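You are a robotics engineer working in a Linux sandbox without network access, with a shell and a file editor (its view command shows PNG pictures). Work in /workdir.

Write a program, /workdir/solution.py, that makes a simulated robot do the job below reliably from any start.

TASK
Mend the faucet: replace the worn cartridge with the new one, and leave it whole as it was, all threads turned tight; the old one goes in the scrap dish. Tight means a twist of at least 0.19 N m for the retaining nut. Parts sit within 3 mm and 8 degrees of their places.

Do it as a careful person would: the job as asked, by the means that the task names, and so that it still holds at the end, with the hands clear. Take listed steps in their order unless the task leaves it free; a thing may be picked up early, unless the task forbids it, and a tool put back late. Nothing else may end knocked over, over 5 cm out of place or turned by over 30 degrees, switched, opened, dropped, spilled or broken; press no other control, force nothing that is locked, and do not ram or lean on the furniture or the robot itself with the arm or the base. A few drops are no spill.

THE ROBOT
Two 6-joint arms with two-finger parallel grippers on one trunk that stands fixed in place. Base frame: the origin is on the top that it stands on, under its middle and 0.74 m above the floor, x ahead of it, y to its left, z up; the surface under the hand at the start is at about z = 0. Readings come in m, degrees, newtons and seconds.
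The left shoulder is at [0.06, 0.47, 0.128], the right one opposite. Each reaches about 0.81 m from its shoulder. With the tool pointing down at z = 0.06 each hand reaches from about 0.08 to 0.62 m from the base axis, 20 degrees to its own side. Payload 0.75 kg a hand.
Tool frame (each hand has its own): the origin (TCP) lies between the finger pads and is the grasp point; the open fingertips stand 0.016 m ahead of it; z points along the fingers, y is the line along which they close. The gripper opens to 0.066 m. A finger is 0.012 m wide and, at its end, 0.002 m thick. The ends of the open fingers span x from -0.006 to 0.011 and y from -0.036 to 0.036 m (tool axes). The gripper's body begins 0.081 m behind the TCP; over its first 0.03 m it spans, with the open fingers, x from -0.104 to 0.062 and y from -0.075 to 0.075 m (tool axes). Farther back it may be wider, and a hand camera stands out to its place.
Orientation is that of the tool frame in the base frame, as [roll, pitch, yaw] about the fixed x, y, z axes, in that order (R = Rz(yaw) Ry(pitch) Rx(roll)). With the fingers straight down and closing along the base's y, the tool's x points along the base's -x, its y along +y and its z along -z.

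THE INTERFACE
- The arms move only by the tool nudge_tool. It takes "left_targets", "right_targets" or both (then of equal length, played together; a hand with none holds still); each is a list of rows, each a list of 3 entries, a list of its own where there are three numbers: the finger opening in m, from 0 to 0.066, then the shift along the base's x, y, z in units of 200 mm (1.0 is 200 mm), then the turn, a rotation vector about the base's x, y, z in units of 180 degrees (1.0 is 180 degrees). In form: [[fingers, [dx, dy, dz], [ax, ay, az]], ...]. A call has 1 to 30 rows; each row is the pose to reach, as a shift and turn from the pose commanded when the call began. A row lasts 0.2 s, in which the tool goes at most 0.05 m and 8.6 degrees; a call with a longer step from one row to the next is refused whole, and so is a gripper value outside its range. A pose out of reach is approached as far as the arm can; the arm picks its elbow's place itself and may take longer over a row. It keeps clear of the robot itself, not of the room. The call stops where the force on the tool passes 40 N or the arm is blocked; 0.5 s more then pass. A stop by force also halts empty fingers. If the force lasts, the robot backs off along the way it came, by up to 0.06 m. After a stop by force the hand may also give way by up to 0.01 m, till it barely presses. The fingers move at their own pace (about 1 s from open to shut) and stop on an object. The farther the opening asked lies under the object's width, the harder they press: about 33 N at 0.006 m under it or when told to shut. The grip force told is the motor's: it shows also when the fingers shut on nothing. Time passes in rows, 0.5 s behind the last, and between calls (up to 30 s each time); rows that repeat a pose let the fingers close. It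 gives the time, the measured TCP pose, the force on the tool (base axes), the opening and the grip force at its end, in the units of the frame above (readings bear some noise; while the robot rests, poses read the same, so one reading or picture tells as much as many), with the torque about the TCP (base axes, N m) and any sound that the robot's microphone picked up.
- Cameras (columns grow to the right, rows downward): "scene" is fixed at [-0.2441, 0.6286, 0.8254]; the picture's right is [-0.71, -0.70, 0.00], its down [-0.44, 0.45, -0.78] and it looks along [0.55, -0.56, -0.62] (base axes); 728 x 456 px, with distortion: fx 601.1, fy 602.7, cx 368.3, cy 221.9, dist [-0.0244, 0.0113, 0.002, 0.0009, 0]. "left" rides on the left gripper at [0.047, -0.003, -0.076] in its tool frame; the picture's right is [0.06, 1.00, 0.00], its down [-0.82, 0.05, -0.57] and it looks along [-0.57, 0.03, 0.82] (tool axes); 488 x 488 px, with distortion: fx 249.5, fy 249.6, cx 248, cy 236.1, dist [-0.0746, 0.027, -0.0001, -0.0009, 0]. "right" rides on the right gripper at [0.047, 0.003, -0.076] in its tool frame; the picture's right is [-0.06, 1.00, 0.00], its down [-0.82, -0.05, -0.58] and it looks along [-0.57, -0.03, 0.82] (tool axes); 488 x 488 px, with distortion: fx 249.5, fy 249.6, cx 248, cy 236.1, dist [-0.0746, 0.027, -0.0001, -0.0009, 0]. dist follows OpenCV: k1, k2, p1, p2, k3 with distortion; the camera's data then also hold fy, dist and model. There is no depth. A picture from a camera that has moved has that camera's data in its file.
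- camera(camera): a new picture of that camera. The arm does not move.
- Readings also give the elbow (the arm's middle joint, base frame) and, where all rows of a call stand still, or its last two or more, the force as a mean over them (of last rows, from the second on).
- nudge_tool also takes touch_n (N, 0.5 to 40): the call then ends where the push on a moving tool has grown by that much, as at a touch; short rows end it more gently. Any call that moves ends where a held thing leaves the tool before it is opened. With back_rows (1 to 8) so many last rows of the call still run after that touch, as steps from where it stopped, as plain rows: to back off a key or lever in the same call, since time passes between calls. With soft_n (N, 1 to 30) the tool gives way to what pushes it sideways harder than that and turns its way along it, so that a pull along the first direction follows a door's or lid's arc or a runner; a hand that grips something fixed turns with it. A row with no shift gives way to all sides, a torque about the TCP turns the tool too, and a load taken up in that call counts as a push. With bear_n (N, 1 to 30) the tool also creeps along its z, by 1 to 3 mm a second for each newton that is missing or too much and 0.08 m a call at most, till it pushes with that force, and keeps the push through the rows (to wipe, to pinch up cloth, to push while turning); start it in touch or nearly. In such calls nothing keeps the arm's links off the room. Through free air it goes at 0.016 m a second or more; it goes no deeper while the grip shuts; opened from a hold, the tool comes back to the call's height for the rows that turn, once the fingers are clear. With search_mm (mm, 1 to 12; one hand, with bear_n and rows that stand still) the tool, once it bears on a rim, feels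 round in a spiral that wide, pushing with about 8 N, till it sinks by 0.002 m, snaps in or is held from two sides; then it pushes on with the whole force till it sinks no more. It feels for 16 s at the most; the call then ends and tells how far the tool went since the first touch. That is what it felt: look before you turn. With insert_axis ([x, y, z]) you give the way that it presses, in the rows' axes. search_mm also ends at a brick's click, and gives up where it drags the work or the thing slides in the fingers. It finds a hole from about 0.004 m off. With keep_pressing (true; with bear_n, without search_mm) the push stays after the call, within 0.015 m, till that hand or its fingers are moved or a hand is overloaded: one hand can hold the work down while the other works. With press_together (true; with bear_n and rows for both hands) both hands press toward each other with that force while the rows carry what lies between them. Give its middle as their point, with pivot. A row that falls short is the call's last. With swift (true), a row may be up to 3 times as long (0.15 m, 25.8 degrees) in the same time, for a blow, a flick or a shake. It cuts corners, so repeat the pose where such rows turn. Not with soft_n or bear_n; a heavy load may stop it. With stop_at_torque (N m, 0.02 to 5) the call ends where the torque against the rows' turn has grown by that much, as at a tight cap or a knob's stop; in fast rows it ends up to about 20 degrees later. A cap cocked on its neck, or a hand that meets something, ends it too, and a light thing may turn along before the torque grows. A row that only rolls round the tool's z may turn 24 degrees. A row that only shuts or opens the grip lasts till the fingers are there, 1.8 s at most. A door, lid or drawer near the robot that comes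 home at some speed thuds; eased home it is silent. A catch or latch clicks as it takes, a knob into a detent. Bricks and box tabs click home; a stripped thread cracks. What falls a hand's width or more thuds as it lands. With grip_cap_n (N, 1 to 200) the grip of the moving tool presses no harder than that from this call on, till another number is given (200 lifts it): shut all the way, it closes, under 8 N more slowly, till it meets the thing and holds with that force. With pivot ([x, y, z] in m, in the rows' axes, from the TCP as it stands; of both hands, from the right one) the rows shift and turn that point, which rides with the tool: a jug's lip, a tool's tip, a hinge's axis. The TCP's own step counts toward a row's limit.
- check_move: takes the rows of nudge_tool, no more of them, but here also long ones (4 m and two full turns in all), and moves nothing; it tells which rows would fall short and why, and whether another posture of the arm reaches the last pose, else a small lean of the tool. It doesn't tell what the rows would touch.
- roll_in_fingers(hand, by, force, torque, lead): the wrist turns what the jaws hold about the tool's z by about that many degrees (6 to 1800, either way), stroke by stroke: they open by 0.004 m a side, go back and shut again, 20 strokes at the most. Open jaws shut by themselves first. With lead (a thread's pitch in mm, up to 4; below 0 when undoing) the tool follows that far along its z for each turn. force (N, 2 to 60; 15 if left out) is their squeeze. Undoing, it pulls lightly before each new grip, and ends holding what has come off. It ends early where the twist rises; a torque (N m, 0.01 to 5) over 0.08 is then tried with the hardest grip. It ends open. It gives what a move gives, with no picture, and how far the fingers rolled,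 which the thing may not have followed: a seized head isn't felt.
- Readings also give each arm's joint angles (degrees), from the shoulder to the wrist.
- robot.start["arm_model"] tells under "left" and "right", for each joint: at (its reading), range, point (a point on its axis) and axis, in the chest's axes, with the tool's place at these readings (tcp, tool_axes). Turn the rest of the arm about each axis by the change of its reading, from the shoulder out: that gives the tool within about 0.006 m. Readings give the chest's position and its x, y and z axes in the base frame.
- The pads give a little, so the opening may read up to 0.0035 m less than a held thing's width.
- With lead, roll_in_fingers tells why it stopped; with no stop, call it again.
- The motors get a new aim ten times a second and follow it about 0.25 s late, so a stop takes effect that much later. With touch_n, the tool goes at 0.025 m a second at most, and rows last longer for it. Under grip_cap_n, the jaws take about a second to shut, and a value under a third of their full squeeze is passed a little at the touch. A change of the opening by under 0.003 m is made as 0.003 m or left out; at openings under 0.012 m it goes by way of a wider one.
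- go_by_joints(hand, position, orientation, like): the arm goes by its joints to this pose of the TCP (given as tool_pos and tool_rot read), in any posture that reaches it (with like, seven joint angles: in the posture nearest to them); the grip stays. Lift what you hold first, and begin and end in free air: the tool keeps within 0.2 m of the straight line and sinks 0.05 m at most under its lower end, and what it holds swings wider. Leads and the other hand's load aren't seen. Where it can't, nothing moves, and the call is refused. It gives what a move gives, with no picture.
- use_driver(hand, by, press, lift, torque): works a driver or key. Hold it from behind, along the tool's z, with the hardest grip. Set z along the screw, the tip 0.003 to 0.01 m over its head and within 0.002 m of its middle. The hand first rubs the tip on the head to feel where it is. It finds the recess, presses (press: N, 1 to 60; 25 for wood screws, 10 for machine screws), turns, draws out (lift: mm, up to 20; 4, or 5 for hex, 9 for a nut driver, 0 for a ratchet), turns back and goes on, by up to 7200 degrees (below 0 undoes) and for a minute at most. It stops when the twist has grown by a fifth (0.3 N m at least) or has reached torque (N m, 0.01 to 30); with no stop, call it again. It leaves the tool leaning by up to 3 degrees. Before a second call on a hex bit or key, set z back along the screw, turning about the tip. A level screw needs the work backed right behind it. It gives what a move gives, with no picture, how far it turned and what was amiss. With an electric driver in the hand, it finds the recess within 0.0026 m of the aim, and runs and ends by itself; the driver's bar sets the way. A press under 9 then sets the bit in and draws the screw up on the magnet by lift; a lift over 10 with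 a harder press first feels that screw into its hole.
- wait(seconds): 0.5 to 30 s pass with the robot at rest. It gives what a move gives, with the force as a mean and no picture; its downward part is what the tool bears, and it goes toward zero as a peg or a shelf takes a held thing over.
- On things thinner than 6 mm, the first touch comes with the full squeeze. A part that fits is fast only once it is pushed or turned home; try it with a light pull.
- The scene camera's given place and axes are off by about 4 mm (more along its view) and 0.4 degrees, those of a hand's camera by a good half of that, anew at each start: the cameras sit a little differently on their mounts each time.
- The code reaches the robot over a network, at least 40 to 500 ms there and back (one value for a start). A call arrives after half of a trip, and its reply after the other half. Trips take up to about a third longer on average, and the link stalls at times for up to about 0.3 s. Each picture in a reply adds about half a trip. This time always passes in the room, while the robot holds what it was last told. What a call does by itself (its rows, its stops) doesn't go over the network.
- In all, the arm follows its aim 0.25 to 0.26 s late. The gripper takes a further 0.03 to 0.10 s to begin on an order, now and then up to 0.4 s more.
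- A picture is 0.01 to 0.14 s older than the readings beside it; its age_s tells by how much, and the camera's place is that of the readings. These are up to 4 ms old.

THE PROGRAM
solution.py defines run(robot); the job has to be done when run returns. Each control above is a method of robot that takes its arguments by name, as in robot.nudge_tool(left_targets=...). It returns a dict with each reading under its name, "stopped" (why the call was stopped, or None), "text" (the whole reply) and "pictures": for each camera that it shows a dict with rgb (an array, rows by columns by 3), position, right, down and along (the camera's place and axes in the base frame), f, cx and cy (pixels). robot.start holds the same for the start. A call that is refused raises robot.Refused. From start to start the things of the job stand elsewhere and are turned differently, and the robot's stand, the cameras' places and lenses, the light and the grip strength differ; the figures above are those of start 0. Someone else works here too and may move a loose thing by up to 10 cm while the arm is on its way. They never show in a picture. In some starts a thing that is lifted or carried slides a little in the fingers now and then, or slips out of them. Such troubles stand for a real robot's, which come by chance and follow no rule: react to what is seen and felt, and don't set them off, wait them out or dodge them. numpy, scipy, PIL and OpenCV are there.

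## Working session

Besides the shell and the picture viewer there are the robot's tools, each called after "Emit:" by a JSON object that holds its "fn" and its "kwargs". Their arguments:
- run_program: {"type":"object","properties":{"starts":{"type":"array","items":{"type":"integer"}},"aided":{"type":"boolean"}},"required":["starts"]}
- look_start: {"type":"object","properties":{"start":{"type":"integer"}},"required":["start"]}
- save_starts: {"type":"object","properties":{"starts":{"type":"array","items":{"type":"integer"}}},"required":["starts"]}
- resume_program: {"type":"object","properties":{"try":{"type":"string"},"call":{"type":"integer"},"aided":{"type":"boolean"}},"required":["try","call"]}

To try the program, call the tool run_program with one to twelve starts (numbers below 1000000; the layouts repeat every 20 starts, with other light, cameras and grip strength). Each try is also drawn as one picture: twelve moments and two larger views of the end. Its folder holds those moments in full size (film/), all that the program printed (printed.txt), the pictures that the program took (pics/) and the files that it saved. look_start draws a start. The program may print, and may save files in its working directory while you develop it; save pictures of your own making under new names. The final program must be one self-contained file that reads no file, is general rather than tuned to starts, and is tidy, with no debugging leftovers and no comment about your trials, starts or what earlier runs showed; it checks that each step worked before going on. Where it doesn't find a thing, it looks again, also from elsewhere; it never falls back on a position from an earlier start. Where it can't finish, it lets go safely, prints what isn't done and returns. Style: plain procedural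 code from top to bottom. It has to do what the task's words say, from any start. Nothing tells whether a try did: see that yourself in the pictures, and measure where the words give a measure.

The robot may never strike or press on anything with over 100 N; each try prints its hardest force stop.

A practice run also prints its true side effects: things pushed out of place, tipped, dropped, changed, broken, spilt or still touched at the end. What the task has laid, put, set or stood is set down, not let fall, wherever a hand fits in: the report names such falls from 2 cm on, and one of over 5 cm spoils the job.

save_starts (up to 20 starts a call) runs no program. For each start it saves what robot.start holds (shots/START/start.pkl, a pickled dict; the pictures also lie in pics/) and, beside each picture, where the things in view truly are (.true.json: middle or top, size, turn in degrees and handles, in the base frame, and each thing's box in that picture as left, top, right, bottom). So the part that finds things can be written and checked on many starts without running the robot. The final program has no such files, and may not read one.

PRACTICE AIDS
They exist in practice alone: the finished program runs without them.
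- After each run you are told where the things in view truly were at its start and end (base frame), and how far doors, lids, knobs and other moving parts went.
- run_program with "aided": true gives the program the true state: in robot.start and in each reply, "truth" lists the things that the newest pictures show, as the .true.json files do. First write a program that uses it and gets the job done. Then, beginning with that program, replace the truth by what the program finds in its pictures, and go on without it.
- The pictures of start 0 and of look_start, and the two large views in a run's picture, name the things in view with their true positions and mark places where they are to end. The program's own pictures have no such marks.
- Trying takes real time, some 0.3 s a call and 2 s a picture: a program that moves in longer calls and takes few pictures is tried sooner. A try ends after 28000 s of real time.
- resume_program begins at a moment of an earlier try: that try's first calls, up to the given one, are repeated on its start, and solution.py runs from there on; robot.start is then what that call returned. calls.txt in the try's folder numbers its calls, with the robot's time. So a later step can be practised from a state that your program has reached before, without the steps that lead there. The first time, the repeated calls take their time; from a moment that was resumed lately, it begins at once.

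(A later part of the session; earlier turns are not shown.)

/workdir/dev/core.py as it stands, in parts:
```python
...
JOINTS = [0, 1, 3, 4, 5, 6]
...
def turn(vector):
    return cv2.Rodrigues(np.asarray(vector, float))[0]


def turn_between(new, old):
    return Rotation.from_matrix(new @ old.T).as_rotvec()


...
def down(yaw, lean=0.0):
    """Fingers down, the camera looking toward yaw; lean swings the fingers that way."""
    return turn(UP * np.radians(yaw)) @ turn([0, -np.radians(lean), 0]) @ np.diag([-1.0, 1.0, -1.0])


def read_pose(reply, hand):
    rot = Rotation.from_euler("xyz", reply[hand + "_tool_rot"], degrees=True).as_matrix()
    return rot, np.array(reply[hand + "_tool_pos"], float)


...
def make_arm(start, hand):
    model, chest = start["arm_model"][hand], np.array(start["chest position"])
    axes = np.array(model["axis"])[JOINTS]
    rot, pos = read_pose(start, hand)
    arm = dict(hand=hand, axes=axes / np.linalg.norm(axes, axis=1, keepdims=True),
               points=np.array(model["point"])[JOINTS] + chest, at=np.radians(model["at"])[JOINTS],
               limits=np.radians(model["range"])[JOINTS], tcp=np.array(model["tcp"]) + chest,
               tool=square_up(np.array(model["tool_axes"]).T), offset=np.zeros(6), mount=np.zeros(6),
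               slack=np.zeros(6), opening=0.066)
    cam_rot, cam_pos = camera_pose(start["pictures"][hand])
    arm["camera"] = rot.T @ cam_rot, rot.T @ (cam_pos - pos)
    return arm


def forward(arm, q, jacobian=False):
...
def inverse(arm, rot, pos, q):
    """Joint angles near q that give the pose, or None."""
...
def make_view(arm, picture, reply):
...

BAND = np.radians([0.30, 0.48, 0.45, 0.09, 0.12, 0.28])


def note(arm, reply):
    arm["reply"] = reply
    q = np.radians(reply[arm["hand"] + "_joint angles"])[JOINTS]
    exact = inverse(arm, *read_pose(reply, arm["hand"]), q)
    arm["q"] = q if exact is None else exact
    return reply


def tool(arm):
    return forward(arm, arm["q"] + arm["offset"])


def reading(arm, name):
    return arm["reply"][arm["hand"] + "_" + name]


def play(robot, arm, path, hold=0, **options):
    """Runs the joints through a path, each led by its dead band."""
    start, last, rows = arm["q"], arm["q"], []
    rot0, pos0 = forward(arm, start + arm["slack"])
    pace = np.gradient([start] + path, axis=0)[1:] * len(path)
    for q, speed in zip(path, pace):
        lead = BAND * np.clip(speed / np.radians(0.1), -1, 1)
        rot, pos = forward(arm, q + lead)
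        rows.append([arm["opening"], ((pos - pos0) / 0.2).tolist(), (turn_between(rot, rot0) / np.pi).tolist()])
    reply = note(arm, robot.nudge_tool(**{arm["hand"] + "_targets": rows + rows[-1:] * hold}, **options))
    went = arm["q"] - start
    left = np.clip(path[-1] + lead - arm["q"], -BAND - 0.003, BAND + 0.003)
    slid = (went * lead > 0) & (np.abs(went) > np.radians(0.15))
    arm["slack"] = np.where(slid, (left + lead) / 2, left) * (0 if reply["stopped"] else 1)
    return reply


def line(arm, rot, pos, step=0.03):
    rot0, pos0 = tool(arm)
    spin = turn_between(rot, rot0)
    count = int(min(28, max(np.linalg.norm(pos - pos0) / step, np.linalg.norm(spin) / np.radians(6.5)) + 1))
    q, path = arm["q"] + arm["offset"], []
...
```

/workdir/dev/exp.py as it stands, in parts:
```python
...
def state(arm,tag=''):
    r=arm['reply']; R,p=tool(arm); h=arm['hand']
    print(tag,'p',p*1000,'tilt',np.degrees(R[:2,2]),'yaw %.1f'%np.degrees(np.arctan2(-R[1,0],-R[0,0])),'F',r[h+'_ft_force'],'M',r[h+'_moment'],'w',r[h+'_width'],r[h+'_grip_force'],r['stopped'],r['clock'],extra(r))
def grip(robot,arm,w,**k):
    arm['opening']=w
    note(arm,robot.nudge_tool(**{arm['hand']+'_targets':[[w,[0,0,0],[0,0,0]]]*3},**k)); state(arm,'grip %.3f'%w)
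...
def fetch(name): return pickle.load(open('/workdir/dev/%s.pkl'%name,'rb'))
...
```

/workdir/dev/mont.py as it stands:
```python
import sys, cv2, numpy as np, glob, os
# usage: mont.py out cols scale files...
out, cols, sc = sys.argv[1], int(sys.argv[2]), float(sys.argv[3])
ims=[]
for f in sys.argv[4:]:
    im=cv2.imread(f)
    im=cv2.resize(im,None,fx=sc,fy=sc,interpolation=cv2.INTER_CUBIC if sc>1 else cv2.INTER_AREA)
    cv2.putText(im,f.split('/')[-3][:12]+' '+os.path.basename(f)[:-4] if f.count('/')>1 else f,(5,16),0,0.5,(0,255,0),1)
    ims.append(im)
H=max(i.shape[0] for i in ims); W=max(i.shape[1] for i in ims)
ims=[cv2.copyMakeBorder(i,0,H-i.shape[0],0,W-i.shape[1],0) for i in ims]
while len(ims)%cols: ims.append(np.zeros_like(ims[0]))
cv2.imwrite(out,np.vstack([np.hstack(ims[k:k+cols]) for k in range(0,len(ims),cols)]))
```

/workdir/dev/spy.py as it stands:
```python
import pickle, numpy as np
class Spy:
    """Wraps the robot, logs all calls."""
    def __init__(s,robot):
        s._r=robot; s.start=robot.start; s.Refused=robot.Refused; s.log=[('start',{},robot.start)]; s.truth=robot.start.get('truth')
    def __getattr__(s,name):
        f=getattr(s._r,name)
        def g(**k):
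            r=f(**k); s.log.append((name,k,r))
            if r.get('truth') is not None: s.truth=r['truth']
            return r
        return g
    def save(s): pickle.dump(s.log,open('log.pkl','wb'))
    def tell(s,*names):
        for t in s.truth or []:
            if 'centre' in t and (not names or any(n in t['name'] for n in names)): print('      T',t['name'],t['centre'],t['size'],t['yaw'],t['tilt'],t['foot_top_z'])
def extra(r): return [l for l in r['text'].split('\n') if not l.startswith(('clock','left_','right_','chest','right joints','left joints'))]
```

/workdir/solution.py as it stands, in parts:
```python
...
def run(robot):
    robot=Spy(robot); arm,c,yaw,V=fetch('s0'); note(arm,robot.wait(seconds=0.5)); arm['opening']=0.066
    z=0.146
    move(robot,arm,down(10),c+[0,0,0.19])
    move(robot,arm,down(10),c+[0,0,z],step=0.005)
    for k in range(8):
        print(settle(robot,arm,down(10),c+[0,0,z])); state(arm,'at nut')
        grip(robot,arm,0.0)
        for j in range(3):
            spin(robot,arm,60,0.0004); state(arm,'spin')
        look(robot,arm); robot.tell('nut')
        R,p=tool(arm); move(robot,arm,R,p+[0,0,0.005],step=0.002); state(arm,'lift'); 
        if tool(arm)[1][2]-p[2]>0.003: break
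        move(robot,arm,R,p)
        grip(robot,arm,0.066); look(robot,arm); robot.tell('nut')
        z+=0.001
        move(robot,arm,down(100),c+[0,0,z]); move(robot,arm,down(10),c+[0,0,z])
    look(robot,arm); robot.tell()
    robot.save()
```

```bash
cd /workdir; sed -i "s/arm\['opening'\]=0.066$/arm['opening']=0.066; arm['slack']=np.zeros(6)/" solution.py; head -5 solution.py; cat runs/008_start0/calls.txt | tail -30; cat shots/0/pics/*scene*.true.json | head -c 3500
```

```text
import sys; sys.path.insert(0,'/workdir/dev')
from exp import *
def run(robot):
    robot=Spy(robot); arm,c,yaw,V=fetch('s0'); note(arm,robot.wait(seconds=0.5)); arm['opening']=0.066; arm['slack']=np.zeros(6)
    z=0.146
86 128.5 s nudge_tool
87 129.0 s camera
88 131.4 s nudge_tool
89 134.7 s nudge_tool
90 135.2 s camera
91 136.9 s nudge_tool
92 138.3 s nudge_tool
93 139.7 s nudge_tool
94 141.2 s nudge_tool
95 142.6 s nudge_tool
96 144.0 s nudge_tool
97 144.5 s camera
98 147.6 s nudge_tool
99 149.0 s nudge_tool
100 150.3 s nudge_tool
101 151.7 s nudge_tool
102 153.1 s nudge_tool
103 154.5 s nudge_tool
104 156.0 s nudge_tool
105 156.4 s camera
106 158.6 s nudge_tool
107 159.1 s camera
108 220.1 s roll_in_fingers
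109 220.5 s camera
110 288.9 s roll_in_fingers
111 289.4 s camera
112 345.0 s roll_in_fingers
113 345.6 s camera
114 399.6 s roll_in_fingers
115 400.1 s camera
{"time_s": 0.0, "things": [{"name": "faucet body", "centre": [0.183, -0.034, 0.065], "size": [0.24, 0.13, 0.129], "yaw": -61.0, "tilt": 0, "foot_top_z": [0.0, 0.129], "box": [403, 248, 494, 367]}, {"name": "new cartridge", "centre": [0.241, 0.24, 0.042], "size": [0.035, 0.042, 0.084], "yaw": -70.0, "tilt": 0, "foot_top_z": [0.0, 0.084], "box": [307, 345, 331, 390]}, {"name": "chrome shroud", "centre": [0.207, -0.078, 0.143], "size": [0.059, 0.059, 0.034], "yaw": -61.0, "tilt": 0, "foot_top_z": [0.126, 0.16], "box": [444, 219, 480, 254]}, {"name": "faucet handle", "centre": [0.193, -0.053, 0.189], "size": [0.09, 0.032, 0.039], "yaw": -61.0, "tilt": 0, "foot_top_z": [0.169, 0.208], "box": [454, 207, 474, 235]}, {"name": "scrap dish", "top": [0.297, -0.31, 0.004], "size": [0.124, 0.104], "yaw": -111.0}, {"name": "scrap dish", "centre": [0.297, -0.31, 0.014], "size": [0.13, 0.11, 0.028], "yaw": -111.0, "tilt": 0, "foot_top_z": [0.0, 0.028], "box": [451, 190, 525, 239]}]}
```

Emit:
{"fn": "resume_program", "kwargs": {"try": "008_start0", "call": 97, "aided": true}}

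```text
start 0: the program ran to its end; ended at 342 s after 101 calls; force stops 0; side effects: mixer nut is still touched; picture: runs/011_start0/film.png
truly, at the start (base frame, m): faucet body middle [0.183, -0.034, 0.065], turned -61.0 degrees; new cartridge middle [0.241, 0.24, 0.042], turned -70.0 degrees; chrome shroud middle [0.207, -0.078, 0.143], turned -61.0 degrees; faucet handle middle [0.193, -0.053, 0.189], turned -61.0 degrees; scrap dish top [0.297, -0.31, 0.004], turned -111.0 degrees; scrap dish middle [0.297, -0.31, 0.014], turned -111.0 degrees
truly, at the end (base frame, m): faucet body middle [0.182, -0.035, 0.065], turned -61.0 degrees; new cartridge middle [0.241, 0.24, 0.042], turned -70.0 degrees; pressure ring middle [0.206, -0.08, 0.149], turned -60.0 degrees; chrome shroud middle [0.302, -0.183, 0.017], turned -129.0 degrees; retaining nut middle [0.208, -0.077, 0.156], turned 112.0 degrees; faucet handle middle [0.207, -0.202, 0.019], turned -120.0 degrees; worn cartridge middle [0.206, -0.079, 0.147], turned -60.0 degrees; scrap dish top [0.297, -0.31, 0.004], turned -111.0 degrees; scrap dish middle [0.297, -0.31, 0.014], turned -111.0 degrees; faucet leaflet middle [0.505, -0.005, 0.133], turned -93.0 degrees
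n p [216.82 -81.75 150.9 ] tilt [-1.07  0.16] yaw 69.7 F [-2.4, -2.7, 0.0] M [-0.04, -0.71, -0.16] w 0.0496 33.0 None 306.3 []
spin p [214.14 -82.21 151.42] tilt [-2.16 -0.61] yaw 129.6 F [-6.9, -9.4, -1.4] M [0.62, -0.53, -0.21] w 0.0498 33.0 None 309.1 []
spin p [213.34 -84.77 152.  ] tilt [-3.54 -1.43] yaw -170.1 F [-4.5, -6.3, -0.7] M [-0.21, -0.17, -0.19] w 0.0496 33.1 None 311.6 []
      T retaining nut [0.206, -0.079, 0.144] [0.051, 0.051, 0.033] -68.0 0 [0.127, 0.161]
lift p [213.45 -84.72 152.21] tilt [-4.08 -2.02] yaw -170.0 F [-7.1, -12.6, -16.3] M [0.63, 0.0, -0.17] w 0.0496 33.3 None 313.9 []
grip 0.066 p [214.63 -83.49 153.49] tilt [-3.47 -1.14] yaw -170.0 F [3.3, 5.9, 0.8] M [-0.06, 0.09, -0.04] w 0.0656 0.1 None 316.9 []
      T retaining nut [0.206, -0.079, 0.144] [0.051, 0.051, 0.033] -68.0 0 [0.128, 0.161]
True
at nut p [217.56 -82.52 152.05] tilt [ 0.13 -0.06] yaw 10.4 F [1.8, 3.4, -2.3] M [0.0, 0.08, -0.03] w 0.0656 0.0 None 329.3 []
grip 0.000 p [217.87 -84.11 152.4 ] tilt [ 0.28 -0.45] yaw 10.4 F [3.0, 5.3, 0.3] M [-0.29, 0.22, 0.09] w 0.0496 33.0 None 331.3 []
spin p [214.95 -83.62 157.08] tilt [-1.82 -0.11] yaw 70.1 F [-3.7, -8.0, -5.4] M [0.12, 0.01, -0.13] w 0.0496 32.9 None 333.9 []
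spin p [215.02 -83.82 157.98] tilt [-3.41 -0.38] yaw 130.1 F [-4.9, -7.7, -4.2] M [0.04, 0.02, -0.14] w 0.0496 32.6 None 336.5 []
spin p [215.19 -84.09 158.21] tilt [-4.84 -0.76] yaw -169.9 F [-3.1, -6.0, -2.7] M [-0.07, 0.04, -0.07] w 0.0496 32.9 None 339.1 []
      T retaining nut [0.207, -0.078, 0.15] [0.051, 0.051, 0.033] 112.0 5 [0.131, 0.169]
lift p [215.51 -83.11 163.89] tilt [-4.94 -0.73] yaw -169.6 F [-4.8, -10.0, -5.1] M [0.06, -0.05, 0.0] w 0.0496 33.1 None 341.4 []
      T faucet body [0.182, -0.035, 0.065] [0.24, 0.13, 0.129] -61.0 0 [0.0, 0.129]
      T new cartridge [0.241, 0.24, 0.042] [0.035, 0.042, 0.084] -70.0 0 [0.0, 0.084]
      T pressure ring [0.206, -0.08, 0.149] [0.039, 0.039, 0.008] -60.0 0 [0.145, 0.153]
      T chrome shroud [0.302, -0.183, 0.017] [0.059, 0.059, 0.034] -129.0 0 [0.0, 0.034]
      T retaining nut [0.208, -0.078, 0.156] [0.051, 0.051, 0.033] 112.0 5 [0.137, 0.174]
      T faucet handle [0.207, -0.202, 0.019] [0.09, 0.032, 0.039] -120.0 0 [0.0, 0.039]
      T worn cartridge [0.206, -0.079, 0.147] [0.035, 0.042, 0.084] -60.0 0 [0.105, 0.189]
      T scrap dish [0.297, -0.31, 0.014] [0.13, 0.11, 0.028] -111.0 0 [0.0, 0.028]
      T faucet leaflet [0.505, -0.005, 0.133] [0.42, 0.193, 0.265] -93.0 0 [0.0, 0.265]
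```

```bash
cd /workdir; cat runs/011_start0/printed.txt | cut -c1-200; ls runs/011_start0/pics | tail -20
```

```text
False
at nut p [215.63 -82.97 144.4 ] tilt [-0.12 -0.44] yaw 9.8 F [-2.4, -4.0, -2.2] M [0.05, -0.09, -0.09] w 0.066 0.1 None 160.1 []
grip 0.000 p [215.83 -82.89 144.58] tilt [-0.24 -0.37] yaw 9.9 F [-1.5, -2.0, 0.0] M [0.0, 0.02, -0.06] w 0.05 32.5 None 162.1 []
spin p [216.8  -83.76 144.87] tilt [-1.33 -0.39] yaw 69.7 F [-4.2, -7.1, -0.2] M [-0.04, -0.48, -0.14] w 0.0496 30.9 None 164.8 []
spin p [217.9  -83.61 145.6 ] tilt [-2.28 -0.82] yaw 129.4 F [-4.0, -6.7, 0.0] M [0.47, -0.65, -0.15] w 0.0496 30.8 None 167.6 []
spin p [218.5  -82.56 146.19] tilt [-3.37 -1.25] yaw -170.9 F [-1.2, -3.5, 0.7] M [-0.14, -0.23, -0.18] w 0.0496 31.3 None 170.2 []
      T retaining nut [0.207, -0.078, 0.14] [0.051, 0.051, 0.033] 111.0 0 [0.124, 0.157]
lift p [217.02 -83.87 146.94] tilt [-3.88 -2.11] yaw -170.8 F [-1.7, -6.5, -12.9] M [0.44, 0.08, -0.04] w 0.0496 31.6 None 172.5 []
grip 0.066 p [217.11 -83.95 146.87] tilt [-3.63 -1.69] yaw -170.7 F [0.9, 2.4, -1.7] M [0.14, 0.0, 0.11] w 0.0656 0.0 None 175.5 []
      T retaining nut [0.206, -0.079, 0.14] [0.051, 0.051, 0.033] 111.0 0 [0.124, 0.157]
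True
at nut p [218.11 -82.64 145.8 ] tilt [-0.07 -0.05] yaw 9.7 F [3.9, 9.9, 1.9] M [-0.08, -0.03, -0.13] w 0.0656 0.0 None 186.5 []
grip 0.000 p [218.42 -83.75 145.61] tilt [-0.05 -0.26] yaw 9.8 F [4.5, 9.3, 3.5] M [-0.53, 0.07, -0.13] w 0.0496 33.4 None 188.3 []
spin p [216.78 -81.94 146.28] tilt [-1.1   0.35] yaw 70.2 F [-2.5, -1.8, -3.8] M [0.09, -0.63, -0.17] w 0.0496 33.1 None 190.9 []
spin p [214.31 -82.18 146.94] tilt [-1.99 -0.38] yaw 130.0 F [-3.5, -3.4, -3.9] M [0.35, -0.46, -0.18] w 0.0498 32.9 None 193.5 []
spin p [213.41 -84.91 147.57] tilt [-3.09 -1.06] yaw -170.1 F [-3.6, -5.9, -3.6] M [-0.14, -0.13, -0.16] w 0.0496 33.4 None 196.1 []
      T retaining nut [0.206, -0.079, 0.141] [0.051, 0.051, 0.033] -68.0 0 [0.124, 0.158]
lift p [213.54 -84.65 148.01] tilt [-3.57 -2.05] yaw -170.0 F [-6.7, -13.3, -16.8] M [0.63, 0.1, 0.12] w 0.0498 33.2 None 198.4 []
grip 0.066 p [215.42 -82.11 150.82] tilt [-2.64 -0.54] yaw -169.9 F [3.9, 10.9, 1.7] M [-0.06, 0.1, 0.07] w 0.0656 0.0 None 201.6 []
      T retaining nut [0.206, -0.079, 0.141] [0.051, 0.051, 0.033] -68.0 0 [0.125, 0.158]
False
at nut p [217.23 -83.85 146.97] tilt [-0.26 -0.19] yaw 10.0 F [-2.5, -7.4, -3.0] M [0.05, -0.05, 0.02] w 0.0656 0.1 None 216.9 []
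grip 0.000 p [217.13 -84.06 147.06] tilt [-0.35 -0.3 ] yaw 9.9 F [-0.3, -3.3, 0.4] M [0.03, 0.28, 0.1] w 0.0496 33.4 None 218.9 []
spin p [216.52 -83.08 147.55] tilt [-1.45 -0.44] yaw 69.6 F [-4.4, -5.5, 0.0] M [-0.18, -0.74, -0.14] w 0.0496 32.9 None 221.5 []
spin p [215.32 -82.94 148.56] tilt [-3.12 -1.22] yaw 129.7 F [-3.6, -6.0, -0.2] M [0.43, -0.63, -0.16] w 0.0498 32.9 None 224.1 []
spin p [215.2  -84.24 148.97] tilt [-4.71 -1.87] yaw -170.3 F [-5.6, -7.8, -1.0] M [-0.22, -0.17, -0.18] w 0.0496 33.0 None 226.7 []
      T retaining nut [0.206, -0.079, 0.142] [0.051, 0.051, 0.033] 112.0 0 [0.125, 0.159]
lift p [215.21 -84.16 149.14] tilt [-4.97 -2.21] yaw -170.3 F [-6.0, -11.5, -17.0] M [0.6, 0.02, -0.14] w 0.0496 33.2 None 229.0 []
grip 0.066 p [216.01 -84.46 148.98] tilt [-4.76 -2.28] yaw -170.3 F [0.7, 2.7, -1.7] M [0.01, 0.05, 0.0] w 0.0656 0.0 None 232.0 []
      T retaining nut [0.206, -0.079, 0.142] [0.051, 0.051, 0.033] 112.0 0 [0.125, 0.159]
True
at nut p [217.04 -82.5  148.53] tilt [ 0.04 -0.15] yaw 10.1 F [1.0, 3.3, -0.3] M [0.0, 0.08, -0.01] w 0.0656 0.1 None 244.6 []
grip 0.000 p [217.75 -83.92 148.25] tilt [ 0.08 -0.46] yaw 10.1 F [-1.0, -4.8, -0.1] M [0.17, 0.01, 0.06] w 0.0496 32.6 None 246.7 []
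spin p [216.53 -82.51 149.05] tilt [-0.92 -0.25] yaw 70.1 F [-3.5, -4.2, 0.7] M [-0.01, -0.62, -0.15] w 0.0496 32.7 None 249.3 []
spin p [214.74 -82.81 149.64] tilt [-2.13 -0.91] yaw 130.5 F [-4.6, -5.1, 0.3] M [0.5, -0.61, -0.18] w 0.0496 32.7 None 252.0 []
spin p [214.34 -84.47 150.22] tilt [-3.42 -1.63] yaw -170.0 F [-5.3, -10.1, 0.0] M [0.38, -0.14, -0.16] w 0.0496 33.2 None 254.6 []
      T retaining nut [0.206, -0.079, 0.143] [0.051, 0.051, 0.033] -68.0 0 [0.126, 0.159]
lift p [214.53 -84.44 150.51] tilt [-4.01 -1.74] yaw -169.8 F [-6.0, -10.9, -17.0] M [0.56, 0.03, -0.15] w 0.0496 32.6 None 256.9 []
grip 0.066 p [215.43 -84.64 150.55] tilt [-3.8  -1.82] yaw -169.8 F [3.2, 4.5, -1.0] M [-0.07, 0.11, 0.05] w 0.0656 0.0 None 259.8 []
      T retaining nut [0.206, -0.079, 0.143] [0.051, 0.051, 0.033] -68.0 0 [0.126, 0.159]
True
at nut p [217.35 -82.62 149.42] tilt [-0.04 -0.26] yaw 10.0 F [0.6, 5.6, -2.4] M [0.08, -0.11, -0.12] w 0.0656 0.1 None 271.1 []
grip 0.000 p [217.95 -83.86 149.61] tilt [-0.12 -0.48] yaw 9.9 F [1.3, 6.4, -0.1] M [-0.29, -0.02, -0.1] w 0.0496 33.2 None 273.0 []
spin p [216.52 -82.44 150.56] tilt [-1.87 -0.19] yaw 70.0 F [-3.3, -5.1, -5.6] M [0.17, -0.6, -0.15] w 0.0496 33.0 None 275.8 []
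spin p [215.12 -82.78 151.6 ] tilt [-3.35 -0.91] yaw 129.8 F [-6.3, -8.1, -4.0] M [0.54, -0.61, -0.2] w 0.0498 33.1 None 278.3 []
spin p [214.9  -84.39 152.8 ] tilt [-5.05 -1.53] yaw -170.3 F [-5.4, -7.4, -7.7] M [0.02, -0.2, -0.15] w 0.0496 33.0 None 281.0 []
      T retaining nut [0.206, -0.079, 0.143] [0.051, 0.051, 0.033] 112.0 0 [0.127, 0.16]
lift p [214.9  -84.3  153.07] tilt [-5.3  -1.98] yaw -170.2 F [-6.1, -11.4, -15.1] M [0.66, 0.11, -0.09] w 0.0496 32.2 None 283.4 []
grip 0.066 p [216.3  -83.88 153.05] tilt [-4.75 -1.53] yaw -170.1 F [3.0, 6.5, 0.1] M [-0.07, 0.09, 0.12] w 0.0656 0.0 None 286.5 []
      T retaining nut [0.206, -0.079, 0.143] [0.051, 0.051, 0.033] 112.0 0 [0.127, 0.16]
False
at nut p [217.84 -81.82 150.63] tilt [0.12 0.06] yaw 9.9 F [1.8, 4.8, 0.4] M [-0.12, -0.01, 0.02] w 0.0656 0.2 None 301.9 []
grip 0.000 p [218.74 -84.18 150.22] tilt [-0.05 -0.16] yaw 9.7 F [0.5, 0.6, -0.1] M [-0.25, -0.16, 0.03] w 0.0496 32.5 None 303.7 []
spin p [216.82 -81.75 150.9 ] tilt [-1.07  0.16] yaw 69.7 F [-2.4, -2.7, 0.0] M [-0.04, -0.71, -0.16] w 0.0496 33.0 None 306.3 []
spin p [214.14 -82.21 151.42] tilt [-2.16 -0.61] yaw 129.6 F [-6.9, -9.4, -1.4] M [0.62, -0.53, -0.21] w 0.0498 33.0 None 309.1 []
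spin p [213.34 -84.77 152.  ] tilt [-3.54 -1.43] yaw -170.1 F [-4.5, -6.3, -0.7] M [-0.21, -0.17, -0.19] w 0.0496 33.1 None 311.6 []
      T retaining nut [0.206, -0.079, 0.144] [0.051, 0.051, 0.033] -68.0 0 [0.127, 0.161]
lift p [213.45 -84.72 152.21] tilt [-4.08 -2.02] yaw -170.0 F [-7.1, -12.6, -16.3] M [0.63, 0.0, -0.17] w 0.0496 33.3 None 313.9 []
grip 0.066 p [214.63 -83.49 153.49] tilt [-3.47 -1.14] yaw -170.0 F [3.3, 5.9, 0.8] M [-0.06, 0.09, -0.04] w 0.0656 0.1 None 316.9 []
      T retaining nut [0.206, -0.079, 0.144] [0.051, 0.051, 0.033] -68.0 0 [0.128, 0.161]
True
at nut p [217.56 -82.52 152.05] tilt [ 0.13 -0.06] yaw 10.4 F [1.8, 3.4, -2.3] M [0.0, 0.08, -0.03] w 0.0656 0.0 None 329.3 []
grip 0.000 p [217.87 -84.11 152.4 ] tilt [ 0.28 -0.45] yaw 10.4 F [3.0, 5.3, 0.3] M [-0.29, 0.22, 0.09] w 0.0496 33.0 None 331.3 []
spin p [214.95 -83.62 157.08] tilt [-1.82 -0.11] yaw 70.1 F [-3.7, -8.0, -5.4] M [0.12, 0.01, -0.13] w 0.0496 32.9 None 333.9 []
spin p [215.02 -83.82 157.98] tilt [-3.41 -0.38] yaw 130.1 F [-4.9, -7.7, -4.2] M [0.04, 0.02, -0.14] w 0.0496 32.6 None 336.5 []
spin p [215.19 -84.09 158.21] tilt [-4.84 -0.76] yaw -169.9 F [-3.1, -6.0, -2.7] M [-0.07, 0.04, -0.07] w 0.0496 32.9 None 339.1 []
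      T retaining nut [0.207, -0.078, 0.15] [0.051, 0.051, 0.033] 112.0 5 [0.131, 0.169]
lift p [215.51 -83.11 163.89] tilt [-4.94 -0.73] yaw -169.6 F [-4.8, -10.0, -5.1] M [0.06, -0.05, 0.0] w 0.0496 33.1 None 341.4 []
      T faucet body [0.182, -0.035, 0.065] [0.24, 0.13, 0.129] -61.0 0 [0.0, 0.129]
      T new cartridge [0.241, 0.24, 0.042] [0.035, 0.042, 0.084] -70.0 0 [0.0, 0.084]
      T pressure ring [0.206, -0.08, 0.149] [0.039, 0.039, 0.008] -60.0 0 [0.145, 0.153]
      T chrome shroud [0.302, -0.183, 0.017] [0.059, 0.059, 0.034] -129.0 0 [0.0, 0.034]
      T retaining nut [0.208, -0.078, 0.156] [0.051, 0.051, 0.033] 112.0 5 [0.137, 0.174]
      T faucet handle [0.207, -0.202, 0.019] [0.09, 0.032, 0.039] -120.0 0 [0.0, 0.039]
      T worn cartridge [0.206, -0.079, 0.147] [0.035, 0.042, 0.084] -60.0 0 [0.105, 0.189]
      T scrap dish [0.297, -0.31, 0.014] [0.13, 0.11, 0.028] -111.0 0 [0.0, 0.028]
      T faucet leaflet [0.505, -0.005, 0.133] [0.42, 0.193, 0.265] -93.0 0 [0.0, 0.265]
175_right.json
175_right.png
179_right.json
179_right.png
191_right.json
191_right.png
195_right.json
195_right.png
206_right.json
206_right.png
210_right.json
210_right.png
223_right.json
223_right.png
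228_right.json
228_right.png
239_right.json
239_right.png
241_right.json
241_right.png
```

View /workdir/runs/011_start0/film.png

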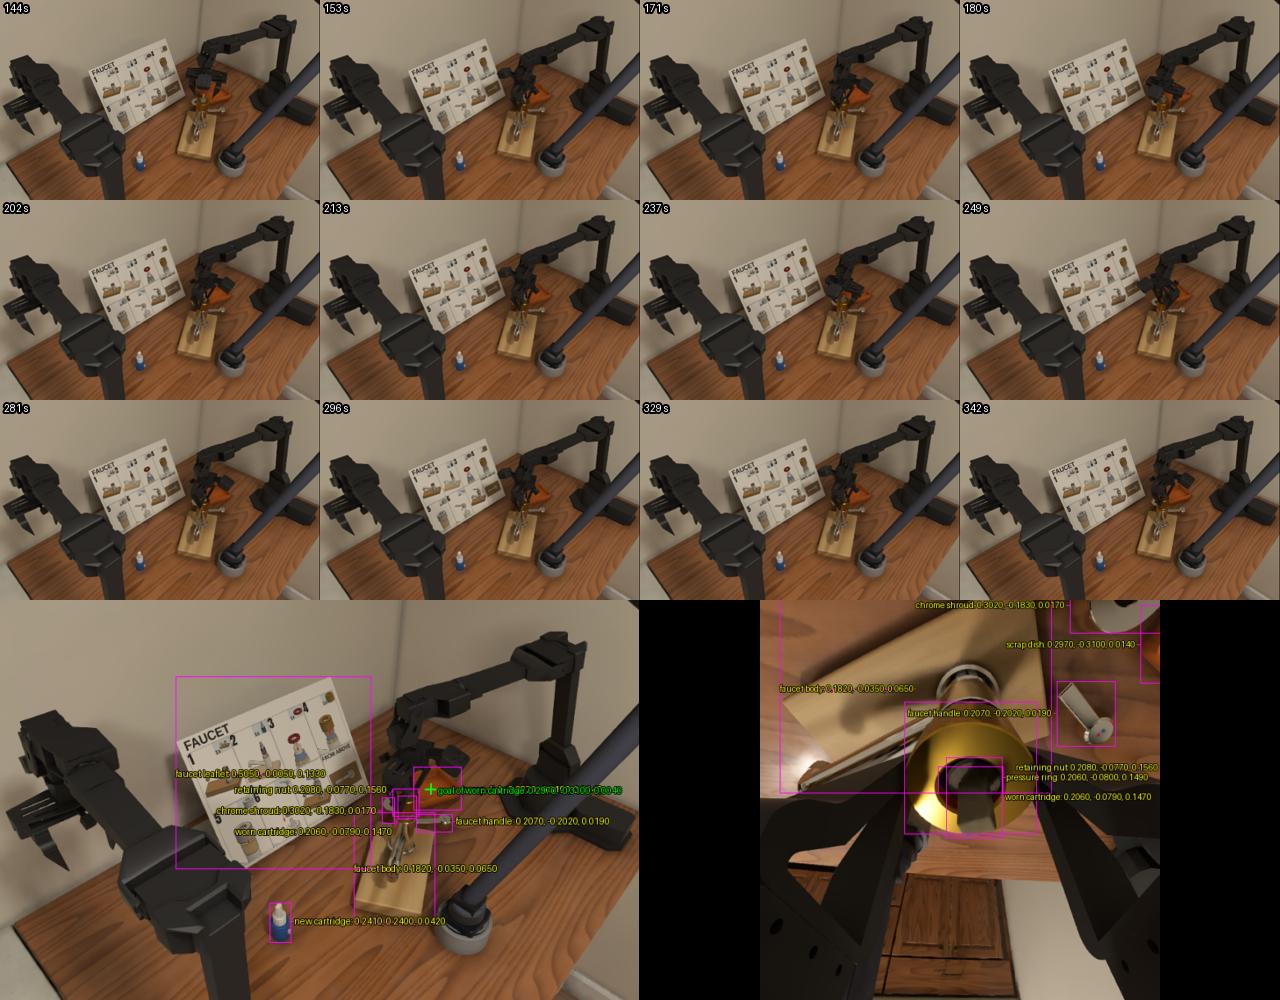

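```bash
cd /workdir; tail -3 runs/011_start0/calls.txt; python3 - <<'E'
import re
s=open('dev/core.py').read()
i=s.index('BAND = ')
s=s[:i]+'''BAND = np.radians([0.30, 0.48, 0.45, 0.09, 0.12, 0.28])


def note(arm, reply):
    arm["reply"] = reply
    q = np.radians(reply[arm["hand"] + "_joint angles"])[JOINTS]
    exact = inverse(arm, *read_pose(reply, arm["hand"]), q)
    arm["q"] = q if exact is None else exact
    return reply


def tool(arm):
    return forward(arm, arm["q"] + arm["offset"])


def reading(arm, name):
    return arm["reply"][arm["hand"] + "_" + name]


def sag(arm, q):
    """How far the command has to lie above the joints to bear the arm's weight."""
    reach = np.hypot(*(forward(arm, q)[1] - arm["points"][0])[:2])
    return arm["sag"] + np.radians([0, -0.65 - 3.5 * (reach - 0.33), -0.45, 0, 0, 0])


def play(robot, arm, path, free=True, hold=0, **options):
    """Runs the joints through a path, each led by its dead band. In free air the sag is learnt."""
    start, rows = arm["q"], []
    rot0, pos0 = forward(arm, arm["aim"])
    leads = BAND * np.clip(np.gradient([start] + path, axis=0)[1:] * len(path) / np.radians(0.1), -1, 1)
    aims = [q + sag(arm, q) + lead for q, lead in zip(path, leads)]
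    for aim in aims:
        rot, pos = forward(arm, aim)
        rows.append([arm["opening"], ((pos - pos0) / 0.2).tolist(), (turn_between(rot, rot0) / np.pi).tolist()])
    reply = note(arm, robot.nudge_tool(**{arm["hand"] + "_targets": rows + rows[-1:] * hold}, **options))
    if reply["stopped"]:
        arm["aim"] = arm["q"] + sag(arm, arm["q"])
        return reply
    arm["aim"] = aims[-1]
    if free:
        went, slack = arm["q"] - start, aims[-1] - arm["q"] - sag(arm, arm["q"])
        slid = (went * leads[-1] > 0) & (np.abs(went) > np.radians(0.15))
        arm["sag"] = arm["sag"] + np.where(slid, 0.4 * (slack - leads[-1]), 0.7 * (slack - np.clip(slack, -BAND, BAND)))
    return reply


def line(arm, rot, pos, step=0.03):
    rot0, pos0 = tool(arm)
    spin = turn_between(rot, rot0)
    count = int(min(28, max(np.linalg.norm(pos - pos0) / step, np.linalg.norm(spin) / np.radians(6.5)) + 1))
    q, path = arm["q"] + arm["offset"], []
    for part in np.arange(1, count + 1) / count:
        q = inverse(arm, turn(spin * part) @ rot0, pos0 + (pos - pos0) * part, q)
        if q is None:
            raise RuntimeError("out of reach")
        path.append(q - arm["offset"])
    return path


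def move(robot, arm, rot, pos, step=0.03, **options):
    return play(robot, arm, line(arm, rot, np.asarray(pos, float), step), **options)


def settle(robot, arm, rot, pos, within=0.0007, tries=5):
    for _ in range(tries):
        now_rot, now_pos, jac = forward(arm, arm["q"] + arm["offset"], True)
        miss = np.r_[pos - now_pos, turn_between(rot, now_rot)]
        if np.linalg.norm(miss[:2]) < within and abs(miss[2]) < 2 * within and np.linalg.norm(miss[3:]) < 20 * within:
            return True
        if np.linalg.norm(miss[:3]) > 0.008 or np.linalg.norm(miss[3:]) > 0.05:
            move(robot, arm, rot, pos)
            continue
        weight = np.array([1, 1, 0.5, 0.05, 0.05, 0.05])
        free = np.abs(np.linalg.solve(jac, miss)) > np.radians([0.2, 0.3, 0.35, 0, 0, 0.4])
        step = np.zeros(6)
        step[free] = np.linalg.lstsq(jac[:, free] * weight[:, None], miss * weight, rcond=None)[0]
        play(robot, arm, [arm["q"] + step], hold=1)
    return False


def look(robot, arm):
    return make_view(arm, robot.camera(camera=arm["hand"])["pictures"][arm["hand"]], arm["reply"])
'''
s=s.replace('slack=np.zeros(6)','sag=np.zeros(6)')
open('dev/core.py','w').write(s)
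open('dev/exp.py','a').write('''
def resume(robot,name,opening,hand='right'):
    robot=Spy(robot); got=fetch(name); arm=got[0]; note(arm,robot.wait(seconds=0.5)); arm['opening']=opening
    arm.setdefault('sag',np.zeros(6)); arm['aim']=arm['q']+sag(arm,arm['q'])
    return (robot,)+got
''')
E
cat > solution.py <<'E'
import sys; sys.path.insert(0,'/workdir/dev')
from exp import *
def run(robot):
    robot,arm,c,yaw,V=resume(robot,'s0',0.0)
    print('table',arm['table'])
    R,p=tool(arm)
    move(robot,arm,down(190),c+[0,0,0.225],step=0.006); state(arm,'up'); look(robot,arm); robot.tell('nut','ring')
    move(robot,arm,down(60),c+[0,0,0.23]); state(arm,'turn'); look(robot,arm)
    P=np.array([0.36,-0.10,0])
    move(robot,arm,down(60),P+[0,0,0.23]); state(arm,'over'); look(robot,arm)
    move(robot,arm,down(60),P+[0,0,0.04]); state(arm,'low'); look(robot,arm); robot.tell('nut')
    for z in (0.03,0.025,0.022,0.019):
        move(robot,arm,down(60),P+[0,0,z],step=0.004,free=False); state(arm,'down %.3f'%z)
    look(robot,arm); robot.tell('nut')
    grip(robot,arm,0.066); look(robot,arm); robot.tell('nut')
    move(robot,arm,down(60),P+[0,0,0.08],step=0.01); state(arm,'up'); look(robot,arm)
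    move(robot,arm,down(60),P+[0,0,0.23]); state(arm,'up'); look(robot,arm)
    for y in (29,119):
        move(robot,arm,down(y),c+[0,0,0.23]); state(arm,'over'); look(robot,arm)
        move(robot,arm,down(y),c+[0,0,0.19]); state(arm,'over'); look(robot,arm)
    z=0.163
    move(robot,arm,down(119),c+[0,0,z],step=0.005); print(settle(robot,arm,down(119),c+[0,0,z])); state(arm,'ring'); look(robot,arm)
    grip(robot,arm,0.0,grip_cap_n=15); look(robot,arm); robot.tell('ring','worn')
    move(robot,arm,down(119),c+[0,0,0.225],step=0.005); state(arm,'up'); look(robot,arm); robot.tell('ring','worn')
    robot.save()
E
```

```text
196 339.6 s camera
197 341.4 s nudge_tool
198 341.8 s camera
```

Emit:
{"fn": "resume_program", "kwargs": {"try": "011_start0", "call": 198, "aided": true}}

```text
start 0: the program ran to its end; ended at 397 s after 34 calls; force stops 0; side effects: mixer ring is still touched; picture: runs/012_start0/film.png
truly, at the start (base frame, m): faucet body middle [0.183, -0.034, 0.065], turned -61.0 degrees; new cartridge middle [0.241, 0.24, 0.042], turned -70.0 degrees; chrome shroud middle [0.207, -0.078, 0.143], turned -61.0 degrees; faucet handle middle [0.193, -0.053, 0.189], turned -61.0 degrees; scrap dish top [0.297, -0.31, 0.004], turned -111.0 degrees; scrap dish middle [0.297, -0.31, 0.014], turned -111.0 degrees
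truly, at the end (base frame, m): faucet body middle [0.182, -0.035, 0.065], turned -61.0 degrees; new cartridge middle [0.241, 0.24, 0.042], turned -70.0 degrees; pressure ring middle [0.209, -0.079, 0.211], turned -61.0 degrees; chrome shroud middle [0.302, -0.183, 0.017], turned -129.0 degrees; retaining nut middle [0.35, -0.093, 0.017], turned -18.0 degrees; faucet handle middle [0.207, -0.202, 0.019], turned -120.0 degrees; worn cartridge middle [0.206, -0.079, 0.147], turned -61.0 degrees; scrap dish top [0.297, -0.31, 0.004], turned -111.0 degrees; faucet leaflet middle [0.505, -0.005, 0.133], turned -93.0 degrees; scrap dish middle [0.297, -0.31, 0.014], turned -111.0 degrees
.9 F [-0.5, 1.6, 2.5] M [-0.09, 0.04, -0.08] w 0.0496 33.1 None 358.7 []
      T retaining nut [0.348, -0.094, 0.034] [0.051, 0.051, 0.033] -18.0 0 [0.017, 0.051]
down 0.030 p [359.77 -98.74  31.59] tilt [0.32 0.25] yaw 59.9 F [0.3, 0.8, 2.4] M [-0.05, 0.12, 0.03] w 0.0496 33.2 None 361.2 []
down 0.025 p [359.51 -99.1   26.17] tilt [0.31 0.26] yaw 59.9 F [0.0, 1.8, 1.6] M [-0.03, 0.1, 0.03] w 0.0496 32.8 None 362.6 []
down 0.022 p [360.36 -98.21  24.53] tilt [0.31 0.63] yaw 59.7 F [-5.0, -5.0, 0.4] M [0.08, -0.06, -0.15] w 0.0496 32.7 None 364.2 []
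down 0.019 p [360.37 -98.5   24.35] tilt [0.34 0.49] yaw 59.7 F [1.2, 2.4, 7.6] M [-0.31, 0.02, -0.07] w 0.0496 32.9 None 365.5 []
      T retaining nut [0.35, -0.093, 0.017] [0.051, 0.051, 0.033] -18.0 0 [0.0, 0.034]
grip 0.066 p [360.03 -99.17  21.44] tilt [0.32 0.5 ] yaw 59.7 F [0.3, 1.6, 4.0] M [-0.02, 0.08, -0.08] w 0.0656 0.1 None 368.1 []
      T retaining nut [0.35, -0.093, 0.017] [0.051, 0.051, 0.033] -18.0 0 [0.0, 0.033]
up p [360.19 -99.57  77.64] tilt [-0.29 -0.23] yaw 60.0 F [-0.4, 0.1, -5.5] M [0.0, -0.11, -0.1] w 0.0656 0.1 None 370.9 []
up p [ 361.23 -100.37  231.88] tilt [0.37 0.24] yaw 59.8 F [-8.2, -11.3, -6.3] M [0.02, 0.01, 0.06] w 0.0656 0.1 None 373.9 []
over p [217.44 -80.43 227.2 ] tilt [-0.28 -0.4 ] yaw 29.1 F [4.8, 11.2, 3.5] M [-0.05, -0.01, 0.09] w 0.0656 0.1 None 376.6 []
over p [217.68 -82.87 188.15] tilt [-0.05 -0.16] yaw 28.9 F [3.9, 12.1, 2.1] M [-0.13, 0.01, 0.01] w 0.0656 0.1 None 378.9 []
over p [217.85 -83.37 227.45] tilt [-0.05  0.27] yaw 118.8 F [-2.2, -6.1, -4.7] M [0.03, -0.09, -0.11] w 0.0656 0.1 None 383.4 []
over p [217.97 -83.47 191.6 ] tilt [0.18 0.28] yaw 119.0 F [2.0, 3.5, 4.0] M [-0.03, 0.06, 0.07] w 0.0656 0.0 None 385.5 []
True
ring p [217.79 -82.78 164.15] tilt [0.11 0.39] yaw 119.0 F [1.1, 1.1, 4.2] M [-0.04, 0.08, 0.03] w 0.0656 0.1 None 388.4 []
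grip 0.000 p [216.09 -82.65 162.52] tilt [-0.12  0.17] yaw 119.1 F [-0.4, -1.2, 3.7] M [0.04, -0.11, -0.05] w 0.038 15.5 None 392.1 []
      T pressure ring [0.207, -0.078, 0.149] [0.039, 0.039, 0.008] -61.0 0 [0.145, 0.153]
      T worn cartridge [0.206, -0.079, 0.147] [0.035, 0.042, 0.084] -61.0 0 [0.105, 0.189]
up p [217.85 -82.96 223.74] tilt [-0.19 -0.12] yaw 118.8 F [-4.1, -8.1, -5.5] M [0.11, 0.02, 0.02] w 0.038 16.1 None 396.5 []
      T pressure ring [0.209, -0.079, 0.211] [0.039, 0.039, 0.008] -61.0 0 [0.207, 0.215]
      T worn cartridge [0.206, -0.079, 0.147] [0.035, 0.042, 0.084] -61.0 0 [0.105, 0.189]
```

```bash
cd /workdir; head -12 runs/012_start0/printed.txt | cut -c1-180; ls runs/012_start0/pics/*.png | tr '\n' ' '; python3 dev/mont.py v/a.png 4 0.8 $(ls runs/012_start0/pics/*right.png | tail -16)
```

```text
table 0.001341576505550266
up p [220.04 -81.43 221.56] tilt [-0.49 -0.37] yaw -170.4 F [1.5, 0.9, -6.5] M [-0.01, 0.05, 0.09] w 0.0496 32.7 None 346.7 []
      T retaining nut [0.213, -0.076, 0.214] [0.051, 0.051, 0.033] 111.0 1 [0.197, 0.232]
turn p [218.93 -82.43 231.37] tilt [ 0.45 -0.58] yaw 60.2 F [-0.9, -3.1, -7.0] M [0.09, -0.09, 0.12] w 0.0496 32.7 None 352.5 []
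over p [ 360.81 -100.04  231.72] tilt [ 0.3  -0.41] yaw 59.6 F [-9.3, -11.7, -7.9] M [0.04, -0.06, -0.14] w 0.0496 32.6 None 355.3 []
low p [359.19 -99.24  43.21] tilt [0.22 0.19] yaw 59.9 F [-0.5, 1.6, 2.5] M [-0.09, 0.04, -0.08] w 0.0496 33.1 None 358.7 []
      T retaining nut [0.348, -0.094, 0.034] [0.051, 0.051, 0.033] -18.0 0 [0.017, 0.051]
down 0.030 p [359.77 -98.74  31.59] tilt [0.32 0.25] yaw 59.9 F [0.3, 0.8, 2.4] M [-0.05, 0.12, 0.03] w 0.0496 33.2 None 361.2 []
down 0.025 p [359.51 -99.1   26.17] tilt [0.31 0.26] yaw 59.9 F [0.0, 1.8, 1.6] M [-0.03, 0.1, 0.03] w 0.0496 32.8 None 362.6 []
down 0.022 p [360.36 -98.21  24.53] tilt [0.31 0.63] yaw 59.7 F [-5.0, -5.0, 0.4] M [0.08, -0.06, -0.15] w 0.0496 32.7 None 364.2 []
down 0.019 p [360.37 -98.5   24.35] tilt [0.34 0.49] yaw 59.7 F [1.2, 2.4, 7.6] M [-0.31, 0.02, -0.07] w 0.0496 32.9 None 365.5 []
      T retaining nut [0.35, -0.093, 0.017] [0.051, 0.051, 0.033] -18.0 0 [0.0, 0.034]
runs/012_start0/pics/242_right.png runs/012_start0/pics/246_right.png runs/012_start0/pics/248_right.png runs/012_start0/pics/250_right.png runs/012_start0/pics/252_right.png runs/012_start0/pics/258_right.png runs/012_start0/pics/260_right.png runs/012_start0/pics/262_right.png runs/012_start0/pics/264_right.png runs/012_start0/pics/266_right.png runs/012_start0/pics/268_right.png runs/012_start0/pics/270_right.png runs/012_start0/pics/273_right.png runs/012_start0/pics/275_right.png runs/012_start0/pics/277_right.png runs/012_start0/pics/279_right.png 
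```

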